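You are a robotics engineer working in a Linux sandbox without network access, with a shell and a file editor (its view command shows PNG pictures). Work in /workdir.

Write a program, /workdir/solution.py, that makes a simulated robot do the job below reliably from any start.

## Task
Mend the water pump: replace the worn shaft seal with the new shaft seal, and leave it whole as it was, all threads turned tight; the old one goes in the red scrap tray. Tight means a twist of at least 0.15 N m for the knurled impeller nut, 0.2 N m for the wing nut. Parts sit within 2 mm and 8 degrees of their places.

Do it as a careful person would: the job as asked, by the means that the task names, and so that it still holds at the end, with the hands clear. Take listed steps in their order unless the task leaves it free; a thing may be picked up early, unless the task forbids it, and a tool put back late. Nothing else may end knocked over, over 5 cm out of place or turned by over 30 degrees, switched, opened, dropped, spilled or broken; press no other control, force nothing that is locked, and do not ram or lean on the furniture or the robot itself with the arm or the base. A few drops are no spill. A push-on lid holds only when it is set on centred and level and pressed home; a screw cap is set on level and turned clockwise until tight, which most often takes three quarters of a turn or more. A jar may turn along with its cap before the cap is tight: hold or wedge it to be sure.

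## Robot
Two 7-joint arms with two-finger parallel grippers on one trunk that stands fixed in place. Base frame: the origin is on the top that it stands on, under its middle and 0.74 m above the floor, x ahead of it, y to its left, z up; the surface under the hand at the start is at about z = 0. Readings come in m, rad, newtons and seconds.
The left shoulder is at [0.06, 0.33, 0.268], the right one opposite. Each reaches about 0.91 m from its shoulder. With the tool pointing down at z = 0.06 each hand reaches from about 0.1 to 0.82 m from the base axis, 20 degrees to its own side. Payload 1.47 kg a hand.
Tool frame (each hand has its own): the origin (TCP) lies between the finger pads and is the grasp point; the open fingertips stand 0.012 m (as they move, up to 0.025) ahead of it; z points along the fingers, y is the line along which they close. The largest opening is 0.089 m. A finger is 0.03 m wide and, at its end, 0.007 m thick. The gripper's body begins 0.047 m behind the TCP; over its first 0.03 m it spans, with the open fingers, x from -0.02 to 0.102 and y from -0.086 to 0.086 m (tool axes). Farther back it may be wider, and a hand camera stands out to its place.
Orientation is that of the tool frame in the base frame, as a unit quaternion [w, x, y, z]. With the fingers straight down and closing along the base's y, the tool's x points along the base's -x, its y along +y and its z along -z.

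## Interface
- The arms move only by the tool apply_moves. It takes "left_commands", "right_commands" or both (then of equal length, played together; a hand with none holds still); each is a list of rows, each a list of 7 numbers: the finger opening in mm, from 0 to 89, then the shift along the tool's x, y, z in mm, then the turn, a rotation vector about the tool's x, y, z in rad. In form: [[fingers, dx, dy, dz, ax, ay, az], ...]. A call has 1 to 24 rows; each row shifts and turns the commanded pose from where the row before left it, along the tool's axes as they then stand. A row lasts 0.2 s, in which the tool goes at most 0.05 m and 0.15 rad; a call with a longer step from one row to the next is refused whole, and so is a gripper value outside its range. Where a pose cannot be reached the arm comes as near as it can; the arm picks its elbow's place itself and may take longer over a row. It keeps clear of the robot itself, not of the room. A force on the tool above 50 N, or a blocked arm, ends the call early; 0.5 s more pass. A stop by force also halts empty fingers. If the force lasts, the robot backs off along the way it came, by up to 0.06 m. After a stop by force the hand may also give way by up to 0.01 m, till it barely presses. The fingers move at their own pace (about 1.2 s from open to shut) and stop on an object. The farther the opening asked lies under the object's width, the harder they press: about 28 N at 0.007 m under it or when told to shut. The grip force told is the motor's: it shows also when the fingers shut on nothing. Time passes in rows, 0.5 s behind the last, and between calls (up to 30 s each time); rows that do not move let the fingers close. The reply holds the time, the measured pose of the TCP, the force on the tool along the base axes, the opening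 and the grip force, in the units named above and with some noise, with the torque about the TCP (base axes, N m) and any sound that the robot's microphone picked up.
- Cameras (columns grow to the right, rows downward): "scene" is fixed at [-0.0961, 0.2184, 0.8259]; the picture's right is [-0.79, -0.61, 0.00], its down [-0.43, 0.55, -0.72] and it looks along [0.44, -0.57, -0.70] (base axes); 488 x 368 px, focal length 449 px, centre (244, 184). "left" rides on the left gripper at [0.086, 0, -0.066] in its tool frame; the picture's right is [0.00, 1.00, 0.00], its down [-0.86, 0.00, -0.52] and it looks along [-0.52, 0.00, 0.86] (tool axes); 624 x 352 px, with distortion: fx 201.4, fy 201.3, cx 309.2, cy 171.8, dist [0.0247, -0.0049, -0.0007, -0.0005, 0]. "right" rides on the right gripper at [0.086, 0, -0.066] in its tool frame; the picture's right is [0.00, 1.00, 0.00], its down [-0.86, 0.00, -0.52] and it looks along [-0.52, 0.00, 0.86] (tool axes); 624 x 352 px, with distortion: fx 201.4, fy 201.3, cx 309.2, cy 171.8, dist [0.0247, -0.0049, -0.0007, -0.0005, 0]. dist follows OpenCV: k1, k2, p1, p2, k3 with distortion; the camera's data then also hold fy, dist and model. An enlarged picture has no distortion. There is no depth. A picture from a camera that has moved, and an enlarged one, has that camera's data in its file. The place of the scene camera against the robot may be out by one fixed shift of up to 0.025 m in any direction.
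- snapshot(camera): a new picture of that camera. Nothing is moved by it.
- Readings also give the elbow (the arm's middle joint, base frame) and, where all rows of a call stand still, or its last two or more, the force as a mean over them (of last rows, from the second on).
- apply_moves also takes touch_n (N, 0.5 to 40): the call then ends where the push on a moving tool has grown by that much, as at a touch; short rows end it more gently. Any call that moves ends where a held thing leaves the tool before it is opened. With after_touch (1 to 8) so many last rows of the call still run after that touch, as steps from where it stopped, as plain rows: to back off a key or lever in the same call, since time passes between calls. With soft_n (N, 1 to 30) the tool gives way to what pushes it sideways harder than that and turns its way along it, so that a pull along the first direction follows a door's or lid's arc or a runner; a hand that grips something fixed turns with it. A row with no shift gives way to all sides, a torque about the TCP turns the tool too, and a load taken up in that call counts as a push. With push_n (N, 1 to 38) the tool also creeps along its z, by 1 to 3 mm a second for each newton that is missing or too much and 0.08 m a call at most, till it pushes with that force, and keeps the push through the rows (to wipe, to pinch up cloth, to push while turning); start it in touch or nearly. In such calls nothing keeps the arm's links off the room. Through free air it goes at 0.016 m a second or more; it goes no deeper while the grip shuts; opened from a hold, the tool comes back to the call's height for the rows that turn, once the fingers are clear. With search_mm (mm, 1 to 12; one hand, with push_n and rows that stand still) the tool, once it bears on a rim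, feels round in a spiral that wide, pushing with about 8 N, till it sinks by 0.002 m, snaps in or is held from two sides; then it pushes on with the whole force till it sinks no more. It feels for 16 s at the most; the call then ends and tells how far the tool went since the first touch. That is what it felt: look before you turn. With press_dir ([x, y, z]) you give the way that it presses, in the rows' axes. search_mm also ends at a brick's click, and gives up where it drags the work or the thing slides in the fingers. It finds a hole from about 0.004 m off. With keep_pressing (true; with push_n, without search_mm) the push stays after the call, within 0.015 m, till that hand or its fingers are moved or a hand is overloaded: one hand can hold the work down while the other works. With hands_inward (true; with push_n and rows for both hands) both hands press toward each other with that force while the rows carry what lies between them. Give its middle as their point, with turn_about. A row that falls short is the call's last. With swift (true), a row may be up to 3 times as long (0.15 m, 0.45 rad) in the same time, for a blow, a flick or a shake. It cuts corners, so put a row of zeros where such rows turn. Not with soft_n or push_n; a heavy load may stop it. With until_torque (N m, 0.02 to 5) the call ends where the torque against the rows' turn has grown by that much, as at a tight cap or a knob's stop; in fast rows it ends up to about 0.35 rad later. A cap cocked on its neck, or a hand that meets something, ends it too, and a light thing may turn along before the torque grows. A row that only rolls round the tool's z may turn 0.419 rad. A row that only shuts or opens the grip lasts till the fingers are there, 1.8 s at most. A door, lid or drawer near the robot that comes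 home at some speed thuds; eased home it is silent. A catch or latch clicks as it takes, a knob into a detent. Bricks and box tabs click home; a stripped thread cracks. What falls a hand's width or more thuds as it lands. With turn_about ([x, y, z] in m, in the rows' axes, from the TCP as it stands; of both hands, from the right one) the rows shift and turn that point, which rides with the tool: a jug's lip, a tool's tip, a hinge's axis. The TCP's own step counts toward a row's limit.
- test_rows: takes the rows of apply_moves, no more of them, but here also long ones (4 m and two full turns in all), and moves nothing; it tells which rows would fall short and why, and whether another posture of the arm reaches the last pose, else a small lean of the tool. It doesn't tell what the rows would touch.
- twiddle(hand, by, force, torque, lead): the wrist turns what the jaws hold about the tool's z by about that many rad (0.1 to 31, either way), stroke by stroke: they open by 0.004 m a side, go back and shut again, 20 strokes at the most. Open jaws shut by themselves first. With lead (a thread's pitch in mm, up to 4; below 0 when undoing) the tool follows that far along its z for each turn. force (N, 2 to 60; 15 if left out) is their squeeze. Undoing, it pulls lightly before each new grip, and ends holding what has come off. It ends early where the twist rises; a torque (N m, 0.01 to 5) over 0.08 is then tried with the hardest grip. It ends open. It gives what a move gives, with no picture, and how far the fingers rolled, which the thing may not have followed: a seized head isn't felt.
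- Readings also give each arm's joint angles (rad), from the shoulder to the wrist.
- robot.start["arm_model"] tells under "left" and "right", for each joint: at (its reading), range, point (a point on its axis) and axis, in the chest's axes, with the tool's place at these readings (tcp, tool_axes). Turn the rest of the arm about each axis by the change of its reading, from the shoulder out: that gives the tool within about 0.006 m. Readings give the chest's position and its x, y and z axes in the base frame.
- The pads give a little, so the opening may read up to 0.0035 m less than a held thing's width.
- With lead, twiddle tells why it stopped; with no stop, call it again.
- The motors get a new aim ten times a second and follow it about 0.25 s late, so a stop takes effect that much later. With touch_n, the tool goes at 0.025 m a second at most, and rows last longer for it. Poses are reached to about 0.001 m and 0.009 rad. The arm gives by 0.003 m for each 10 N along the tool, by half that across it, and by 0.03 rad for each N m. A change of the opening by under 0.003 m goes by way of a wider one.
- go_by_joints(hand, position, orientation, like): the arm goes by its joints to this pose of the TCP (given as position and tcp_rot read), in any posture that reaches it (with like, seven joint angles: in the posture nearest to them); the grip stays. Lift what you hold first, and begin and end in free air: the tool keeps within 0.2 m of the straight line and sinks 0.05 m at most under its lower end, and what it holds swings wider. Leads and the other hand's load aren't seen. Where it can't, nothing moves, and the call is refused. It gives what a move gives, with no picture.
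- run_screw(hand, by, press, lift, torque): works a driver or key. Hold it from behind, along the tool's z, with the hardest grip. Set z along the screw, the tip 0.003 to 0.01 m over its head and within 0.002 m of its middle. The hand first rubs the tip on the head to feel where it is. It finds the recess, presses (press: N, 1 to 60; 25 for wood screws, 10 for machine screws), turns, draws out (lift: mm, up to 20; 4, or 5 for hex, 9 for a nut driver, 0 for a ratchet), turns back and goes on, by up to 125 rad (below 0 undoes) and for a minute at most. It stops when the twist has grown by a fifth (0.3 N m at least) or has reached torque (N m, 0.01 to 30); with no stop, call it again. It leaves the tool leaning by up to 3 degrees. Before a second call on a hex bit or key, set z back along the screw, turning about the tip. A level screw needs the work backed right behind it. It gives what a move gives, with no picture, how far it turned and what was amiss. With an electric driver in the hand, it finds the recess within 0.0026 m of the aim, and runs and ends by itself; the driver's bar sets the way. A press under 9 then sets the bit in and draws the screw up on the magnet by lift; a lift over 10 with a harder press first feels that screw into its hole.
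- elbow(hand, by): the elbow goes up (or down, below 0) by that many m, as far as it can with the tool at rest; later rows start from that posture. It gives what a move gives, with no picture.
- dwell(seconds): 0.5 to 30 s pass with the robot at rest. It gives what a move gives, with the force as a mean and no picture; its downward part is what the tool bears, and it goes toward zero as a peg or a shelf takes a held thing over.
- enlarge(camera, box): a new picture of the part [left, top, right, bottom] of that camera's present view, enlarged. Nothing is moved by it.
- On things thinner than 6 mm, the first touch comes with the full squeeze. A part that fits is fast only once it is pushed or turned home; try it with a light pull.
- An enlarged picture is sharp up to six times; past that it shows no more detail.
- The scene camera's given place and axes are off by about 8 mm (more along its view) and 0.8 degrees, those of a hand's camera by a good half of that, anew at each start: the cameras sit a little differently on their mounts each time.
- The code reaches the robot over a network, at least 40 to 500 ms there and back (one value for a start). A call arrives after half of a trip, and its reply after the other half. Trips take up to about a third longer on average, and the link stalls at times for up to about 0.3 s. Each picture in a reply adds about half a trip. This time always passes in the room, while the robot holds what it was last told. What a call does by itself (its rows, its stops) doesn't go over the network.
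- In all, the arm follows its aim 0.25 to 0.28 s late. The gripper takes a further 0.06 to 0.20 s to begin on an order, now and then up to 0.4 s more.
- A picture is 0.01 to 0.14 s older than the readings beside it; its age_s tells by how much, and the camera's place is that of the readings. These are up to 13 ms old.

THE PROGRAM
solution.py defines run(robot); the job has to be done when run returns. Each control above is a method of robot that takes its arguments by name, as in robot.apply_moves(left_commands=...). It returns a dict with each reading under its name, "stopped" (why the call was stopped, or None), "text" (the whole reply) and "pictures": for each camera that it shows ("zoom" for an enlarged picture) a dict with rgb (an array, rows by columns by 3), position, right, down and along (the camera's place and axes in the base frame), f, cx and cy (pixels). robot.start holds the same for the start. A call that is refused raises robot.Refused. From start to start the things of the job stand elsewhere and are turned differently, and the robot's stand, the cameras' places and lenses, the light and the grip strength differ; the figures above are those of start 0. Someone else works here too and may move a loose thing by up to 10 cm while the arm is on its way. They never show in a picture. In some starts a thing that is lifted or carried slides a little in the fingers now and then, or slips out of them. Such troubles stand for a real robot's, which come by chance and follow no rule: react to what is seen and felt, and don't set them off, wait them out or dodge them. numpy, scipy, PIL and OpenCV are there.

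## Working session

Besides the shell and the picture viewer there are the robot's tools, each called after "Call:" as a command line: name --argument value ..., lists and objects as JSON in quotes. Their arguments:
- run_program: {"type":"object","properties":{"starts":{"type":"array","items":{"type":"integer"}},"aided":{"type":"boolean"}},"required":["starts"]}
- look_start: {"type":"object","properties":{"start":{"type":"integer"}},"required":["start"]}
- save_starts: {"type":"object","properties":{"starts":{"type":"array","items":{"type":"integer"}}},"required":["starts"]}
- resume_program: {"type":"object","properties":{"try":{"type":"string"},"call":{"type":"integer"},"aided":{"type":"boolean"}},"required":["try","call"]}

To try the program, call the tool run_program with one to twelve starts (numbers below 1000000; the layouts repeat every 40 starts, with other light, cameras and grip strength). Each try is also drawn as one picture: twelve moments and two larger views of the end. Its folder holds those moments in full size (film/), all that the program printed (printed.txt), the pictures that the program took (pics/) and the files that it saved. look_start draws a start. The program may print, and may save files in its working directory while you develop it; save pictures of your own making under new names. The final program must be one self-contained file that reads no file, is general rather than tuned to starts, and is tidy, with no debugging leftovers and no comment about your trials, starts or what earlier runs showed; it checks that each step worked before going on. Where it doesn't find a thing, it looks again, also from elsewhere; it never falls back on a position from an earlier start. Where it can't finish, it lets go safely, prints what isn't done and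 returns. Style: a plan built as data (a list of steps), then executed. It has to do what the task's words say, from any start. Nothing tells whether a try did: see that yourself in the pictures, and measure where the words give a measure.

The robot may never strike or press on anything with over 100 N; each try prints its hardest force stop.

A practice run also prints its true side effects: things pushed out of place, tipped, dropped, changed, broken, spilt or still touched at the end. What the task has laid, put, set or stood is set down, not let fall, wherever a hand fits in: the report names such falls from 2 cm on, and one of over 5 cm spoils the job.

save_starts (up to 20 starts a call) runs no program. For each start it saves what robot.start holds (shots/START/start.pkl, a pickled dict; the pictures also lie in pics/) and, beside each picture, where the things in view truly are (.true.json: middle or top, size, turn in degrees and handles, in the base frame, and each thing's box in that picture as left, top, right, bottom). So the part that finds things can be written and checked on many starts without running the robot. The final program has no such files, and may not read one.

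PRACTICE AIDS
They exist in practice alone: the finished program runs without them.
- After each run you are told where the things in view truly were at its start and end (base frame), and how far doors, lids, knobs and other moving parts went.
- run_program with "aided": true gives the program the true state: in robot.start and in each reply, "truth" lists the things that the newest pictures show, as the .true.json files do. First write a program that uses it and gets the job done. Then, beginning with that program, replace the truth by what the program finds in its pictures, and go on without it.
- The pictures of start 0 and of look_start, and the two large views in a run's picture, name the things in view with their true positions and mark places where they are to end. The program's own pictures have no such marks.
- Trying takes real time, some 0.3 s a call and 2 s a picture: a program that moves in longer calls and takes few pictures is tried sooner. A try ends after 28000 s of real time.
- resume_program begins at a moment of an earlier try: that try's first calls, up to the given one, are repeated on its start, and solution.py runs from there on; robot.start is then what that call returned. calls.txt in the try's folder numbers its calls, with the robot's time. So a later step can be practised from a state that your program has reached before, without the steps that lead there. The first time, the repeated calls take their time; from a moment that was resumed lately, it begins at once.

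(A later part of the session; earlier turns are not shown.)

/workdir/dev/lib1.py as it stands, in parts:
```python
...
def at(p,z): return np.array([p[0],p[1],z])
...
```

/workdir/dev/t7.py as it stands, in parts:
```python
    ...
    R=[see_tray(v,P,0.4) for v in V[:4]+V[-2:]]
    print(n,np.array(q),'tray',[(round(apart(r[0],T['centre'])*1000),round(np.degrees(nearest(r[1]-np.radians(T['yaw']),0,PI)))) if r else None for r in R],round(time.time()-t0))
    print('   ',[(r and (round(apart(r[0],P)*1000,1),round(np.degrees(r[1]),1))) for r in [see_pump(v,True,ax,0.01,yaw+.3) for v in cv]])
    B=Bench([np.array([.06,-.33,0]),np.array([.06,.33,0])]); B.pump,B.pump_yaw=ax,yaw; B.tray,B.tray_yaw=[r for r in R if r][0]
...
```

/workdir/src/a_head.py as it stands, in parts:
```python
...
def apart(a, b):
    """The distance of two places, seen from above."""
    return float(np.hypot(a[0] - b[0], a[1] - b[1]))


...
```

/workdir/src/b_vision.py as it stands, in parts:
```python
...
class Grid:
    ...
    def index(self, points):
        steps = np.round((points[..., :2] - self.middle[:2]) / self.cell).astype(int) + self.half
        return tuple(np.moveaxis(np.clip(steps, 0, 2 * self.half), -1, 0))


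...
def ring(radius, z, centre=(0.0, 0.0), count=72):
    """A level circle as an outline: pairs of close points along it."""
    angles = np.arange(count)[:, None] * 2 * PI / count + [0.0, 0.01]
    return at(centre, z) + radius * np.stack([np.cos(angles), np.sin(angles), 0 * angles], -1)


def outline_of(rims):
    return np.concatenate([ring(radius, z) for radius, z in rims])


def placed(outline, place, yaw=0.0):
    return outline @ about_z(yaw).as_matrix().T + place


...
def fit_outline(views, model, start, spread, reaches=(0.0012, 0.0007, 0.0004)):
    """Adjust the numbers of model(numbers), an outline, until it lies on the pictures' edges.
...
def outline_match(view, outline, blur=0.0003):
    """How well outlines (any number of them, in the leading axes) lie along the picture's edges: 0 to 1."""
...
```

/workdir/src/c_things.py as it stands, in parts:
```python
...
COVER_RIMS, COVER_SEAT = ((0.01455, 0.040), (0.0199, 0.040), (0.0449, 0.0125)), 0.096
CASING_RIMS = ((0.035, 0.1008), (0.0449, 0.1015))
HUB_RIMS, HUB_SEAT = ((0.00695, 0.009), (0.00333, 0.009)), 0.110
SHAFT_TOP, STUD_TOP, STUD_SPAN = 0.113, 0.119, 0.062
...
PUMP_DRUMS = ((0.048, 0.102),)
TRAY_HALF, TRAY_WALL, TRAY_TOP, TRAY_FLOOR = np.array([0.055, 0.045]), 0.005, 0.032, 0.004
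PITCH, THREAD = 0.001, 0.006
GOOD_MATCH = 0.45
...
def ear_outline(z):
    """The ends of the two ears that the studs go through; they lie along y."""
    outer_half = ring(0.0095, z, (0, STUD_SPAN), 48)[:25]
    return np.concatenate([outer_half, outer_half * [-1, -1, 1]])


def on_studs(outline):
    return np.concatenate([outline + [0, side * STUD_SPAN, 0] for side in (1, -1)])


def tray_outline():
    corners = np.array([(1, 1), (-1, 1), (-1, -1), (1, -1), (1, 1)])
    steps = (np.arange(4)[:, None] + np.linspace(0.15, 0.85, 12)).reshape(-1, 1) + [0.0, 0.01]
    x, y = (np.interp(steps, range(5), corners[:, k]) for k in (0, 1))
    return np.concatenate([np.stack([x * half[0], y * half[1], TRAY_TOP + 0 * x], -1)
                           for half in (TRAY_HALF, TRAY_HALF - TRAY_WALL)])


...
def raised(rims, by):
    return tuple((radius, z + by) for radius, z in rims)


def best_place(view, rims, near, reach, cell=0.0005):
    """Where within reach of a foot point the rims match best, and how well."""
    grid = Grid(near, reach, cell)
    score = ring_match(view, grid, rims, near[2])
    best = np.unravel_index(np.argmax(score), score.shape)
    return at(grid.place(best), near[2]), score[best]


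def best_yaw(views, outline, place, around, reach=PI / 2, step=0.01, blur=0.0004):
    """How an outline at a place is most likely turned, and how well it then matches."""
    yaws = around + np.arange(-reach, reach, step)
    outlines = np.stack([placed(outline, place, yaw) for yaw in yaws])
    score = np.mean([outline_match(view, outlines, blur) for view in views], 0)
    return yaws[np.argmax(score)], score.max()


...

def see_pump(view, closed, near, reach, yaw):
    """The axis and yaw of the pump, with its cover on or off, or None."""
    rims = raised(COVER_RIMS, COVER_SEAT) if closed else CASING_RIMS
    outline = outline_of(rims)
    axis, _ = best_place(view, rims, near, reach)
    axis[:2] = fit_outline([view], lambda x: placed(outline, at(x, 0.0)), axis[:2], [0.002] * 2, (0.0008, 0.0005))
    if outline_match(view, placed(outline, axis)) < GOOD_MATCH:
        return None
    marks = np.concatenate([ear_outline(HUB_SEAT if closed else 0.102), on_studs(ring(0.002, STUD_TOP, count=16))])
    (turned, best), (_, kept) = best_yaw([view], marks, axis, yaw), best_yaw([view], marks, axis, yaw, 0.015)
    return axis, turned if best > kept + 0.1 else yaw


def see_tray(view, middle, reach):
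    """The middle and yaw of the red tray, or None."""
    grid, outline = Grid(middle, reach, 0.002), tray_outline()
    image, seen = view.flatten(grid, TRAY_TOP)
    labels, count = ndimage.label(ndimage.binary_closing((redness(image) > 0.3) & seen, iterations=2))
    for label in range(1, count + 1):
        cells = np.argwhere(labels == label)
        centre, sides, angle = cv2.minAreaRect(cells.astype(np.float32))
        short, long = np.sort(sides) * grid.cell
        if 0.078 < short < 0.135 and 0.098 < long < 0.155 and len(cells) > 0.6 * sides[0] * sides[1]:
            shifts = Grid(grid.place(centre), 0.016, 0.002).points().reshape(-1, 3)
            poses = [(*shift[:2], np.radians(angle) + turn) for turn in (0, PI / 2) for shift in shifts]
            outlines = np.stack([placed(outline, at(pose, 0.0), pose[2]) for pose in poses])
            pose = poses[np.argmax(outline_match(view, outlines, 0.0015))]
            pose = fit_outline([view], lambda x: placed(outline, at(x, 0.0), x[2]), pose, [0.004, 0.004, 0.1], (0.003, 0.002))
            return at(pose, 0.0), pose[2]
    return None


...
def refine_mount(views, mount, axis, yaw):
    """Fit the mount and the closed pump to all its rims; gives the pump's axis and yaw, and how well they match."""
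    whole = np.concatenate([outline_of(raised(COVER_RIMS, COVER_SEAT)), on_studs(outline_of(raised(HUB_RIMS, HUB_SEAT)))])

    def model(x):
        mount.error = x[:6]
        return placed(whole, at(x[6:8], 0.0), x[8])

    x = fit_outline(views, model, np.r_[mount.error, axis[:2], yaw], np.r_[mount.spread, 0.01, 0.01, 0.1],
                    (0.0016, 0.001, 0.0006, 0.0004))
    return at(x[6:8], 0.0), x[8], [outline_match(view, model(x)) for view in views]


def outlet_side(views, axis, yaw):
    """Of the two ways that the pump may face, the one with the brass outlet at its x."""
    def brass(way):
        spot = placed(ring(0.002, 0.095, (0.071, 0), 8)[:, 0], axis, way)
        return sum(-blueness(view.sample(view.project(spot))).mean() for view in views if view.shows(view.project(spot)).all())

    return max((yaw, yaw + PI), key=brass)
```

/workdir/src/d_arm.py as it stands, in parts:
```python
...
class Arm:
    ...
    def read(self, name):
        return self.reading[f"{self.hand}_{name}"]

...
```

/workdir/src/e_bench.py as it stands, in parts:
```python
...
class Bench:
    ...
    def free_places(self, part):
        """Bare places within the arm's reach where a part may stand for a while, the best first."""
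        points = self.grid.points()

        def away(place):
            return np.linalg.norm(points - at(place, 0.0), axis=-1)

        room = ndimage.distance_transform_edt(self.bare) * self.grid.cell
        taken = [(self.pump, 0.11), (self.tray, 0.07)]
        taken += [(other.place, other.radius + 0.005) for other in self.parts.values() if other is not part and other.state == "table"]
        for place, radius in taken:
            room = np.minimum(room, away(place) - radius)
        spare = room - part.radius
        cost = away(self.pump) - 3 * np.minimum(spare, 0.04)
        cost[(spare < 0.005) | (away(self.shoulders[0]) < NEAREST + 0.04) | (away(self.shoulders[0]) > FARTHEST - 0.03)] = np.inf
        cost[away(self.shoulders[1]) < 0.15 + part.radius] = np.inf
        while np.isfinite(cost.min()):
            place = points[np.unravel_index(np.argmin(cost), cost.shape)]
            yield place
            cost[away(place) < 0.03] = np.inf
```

View /tmp/m.png

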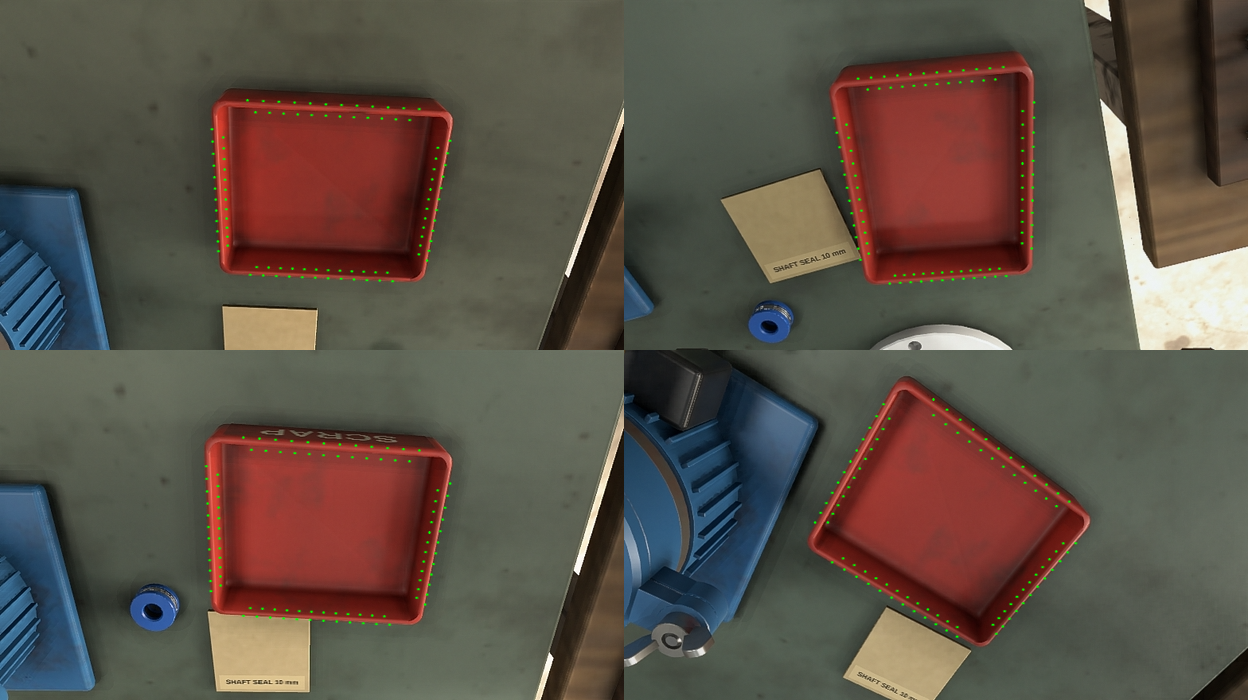

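```bash
cd /workdir && python3 - <<'E'
p='src/c_things.py'; s=open(p).read()
s=s.replace('''    return np.concatenate([np.stack([x * half[0], y * half[1], TRAY_TOP + 0 * x], -1)
                           for half in (TRAY_HALF, TRAY_HALF - TRAY_WALL)])''','''    return np.concatenate([np.stack([x * TRAY_HALF[0], y * TRAY_HALF[1], z + 0 * x], -1) for z in (0.0, TRAY_TOP)])''')
s=s.replace("np.array([0.055, 0.045]), 0.005, 0.032, 0.004","np.array([0.054, 0.044]), 0.004, 0.031, 0.004")
old=s[s.index("def see_pump"):s.index("def see_tray")]
new='''def pump_rims(closed):
    return raised(COVER_RIMS, COVER_SEAT) if closed else CASING_RIMS


def see_pump(view, closed, near, reach):
    """The axis of the pump, with its cover on or off, or None."""
    outline = outline_of(pump_rims(closed))
    axis, _ = best_place(view, pump_rims(closed), near, reach)
    axis[:2] = fit_outline([view], lambda x: placed(outline, at(x, 0.0)), axis[:2], [0.002] * 2, (0.0008, 0.0005))
    return axis if outline_match(view, placed(outline, axis)) > GOOD_MATCH else None


def see_pump_yaw(views, closed, axis):
    marks = np.concatenate([ear_outline(HUB_SEAT if closed else 0.102), on_studs(ring(0.002, STUD_TOP, count=24))])
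    return outlet_side(views, axis, best_yaw(views, marks, axis, 0.0, step=0.004)[0])


'''
s=s.replace(old,new)
s=s.replace("    rims = raised(COVER_RIMS, COVER_SEAT)\n    top","    rims = pump_rims(True)\n    top").replace("np.concatenate([outline_of(raised(COVER_RIMS, COVER_SEAT)), on_studs","np.concatenate([outline_of(pump_rims(True)), on_studs")
open(p,'w').write(s)
p='src/e_bench.py'; s=open(p).read()
s=s.replace('''        taken = [(self.pump, 0.11), (self.tray, 0.07)]
''','''        room = np.minimum(room, ndimage.distance_transform_edt(self.others < 0.02) * self.grid.cell - 0.04)
        taken = [(self.pump, 0.11), (self.tray, 0.07), (np.zeros(3), 0.11)]
''')
open(p,'w').write(s)
s=open('dev/t7.py').read()
s=s.replace("""print('   ',[(r and (round(apart(r[0],P)*1000,1),round(np.degrees(r[1]),1))) for r in [see_pump(v,True,ax,0.01,yaw+.3) for v in cv]])""","""print('   ',[(r is not None and (round(apart(r,P)*1000,1))) for r in [see_pump(v,True,ax,0.01) for v in cv]],np.degrees(see_pump_yaw(cv[1:4],True,ax)))""").replace("np.array(q),","")
open('dev/t7.py','w').write(s)
E
python3 dev/t7.py
```

```text
0 tray [(1, 0), (1, 0), None, (3, 0), (1, 0), (1, 0)] 4
    [0.3, 0.6, 0.7, 0.5, 0.3] 0.06896539456549193
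4 tray [(2, 1), (1, 0), (3, 1), (2, 1), (2, 1), (2, 1)] 4
    [0.2, 0.3, 0.4, 0.2, 0.3] 0.06896539456549193
6 tray [(3, 1), (3, 0), None, (5, 1), (2, 0), (1, 0)] 2
    [0.1, 0.4, 0.0, 0.2, 0.6] 0.06896539456549193
13 tray [(2, 1), (3, 1), (2, 0), (2, 0), (0, 0), (1, 0)] 2
    [0.3, 0.4, 0.2, 0.4, 0.3] 0.06896539456549193
15 tray [(3, 0), (2, 0), None, (4, 0), (2, 0), (3, 0)] 2
    [0.2, 0.3, 0.0, 0.6, 0.7] -0.16021772348683758
17 tray [(4, 0), (5, 0), (5, 1), (2, 1), (1, 0), (1, 0)] 3
    [0.5, 0.3, 0.5, 0.3, 0.4] 0.5273316306701509
22 tray [(3, 1), (4, 1), (3, 0), (2, 1), (2, 1), (2, 1)] 3
    [0.2, 0.3, 0.4, 0.2, 0.4] 0.29814851261782144
27 tray [(4, 0), (1, 0), (1, 0), (6, 1), (2, 1), (2, 1)] 3
    [0.2, 0.3, 0.2, 0.3, 0.5] 0.06896539456549193
31 tray [(3, 0), (2, 1), None, (5, 0), (2, 0), (3, 0)] 3
    [0.2, 0.2, 0.2, 0.1, 0.2] 0.06896539456549193
34 tray [(2, 0), (1, 0), None, (3, 0), (2, 0), (1, 0)] 3
    [0.3, 0.3, 0.2, 0.4, 0.1] -0.16021772348683758
36 tray [(3, 1), (5, 1), (1, 1), (2, 1), (2, 1), (1, 1)] 3
    [0.1, 0.4, 0.2, 0.3, 0.3] 0.29814851261782144
no place cover
38 tray [(2, 0), (2, 0), None, (1, 0), (2, 0), (2, 0)] 3
    [0.2, 0.4, 0.2, 0.4, 0.7] 0.06896539456549193
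```

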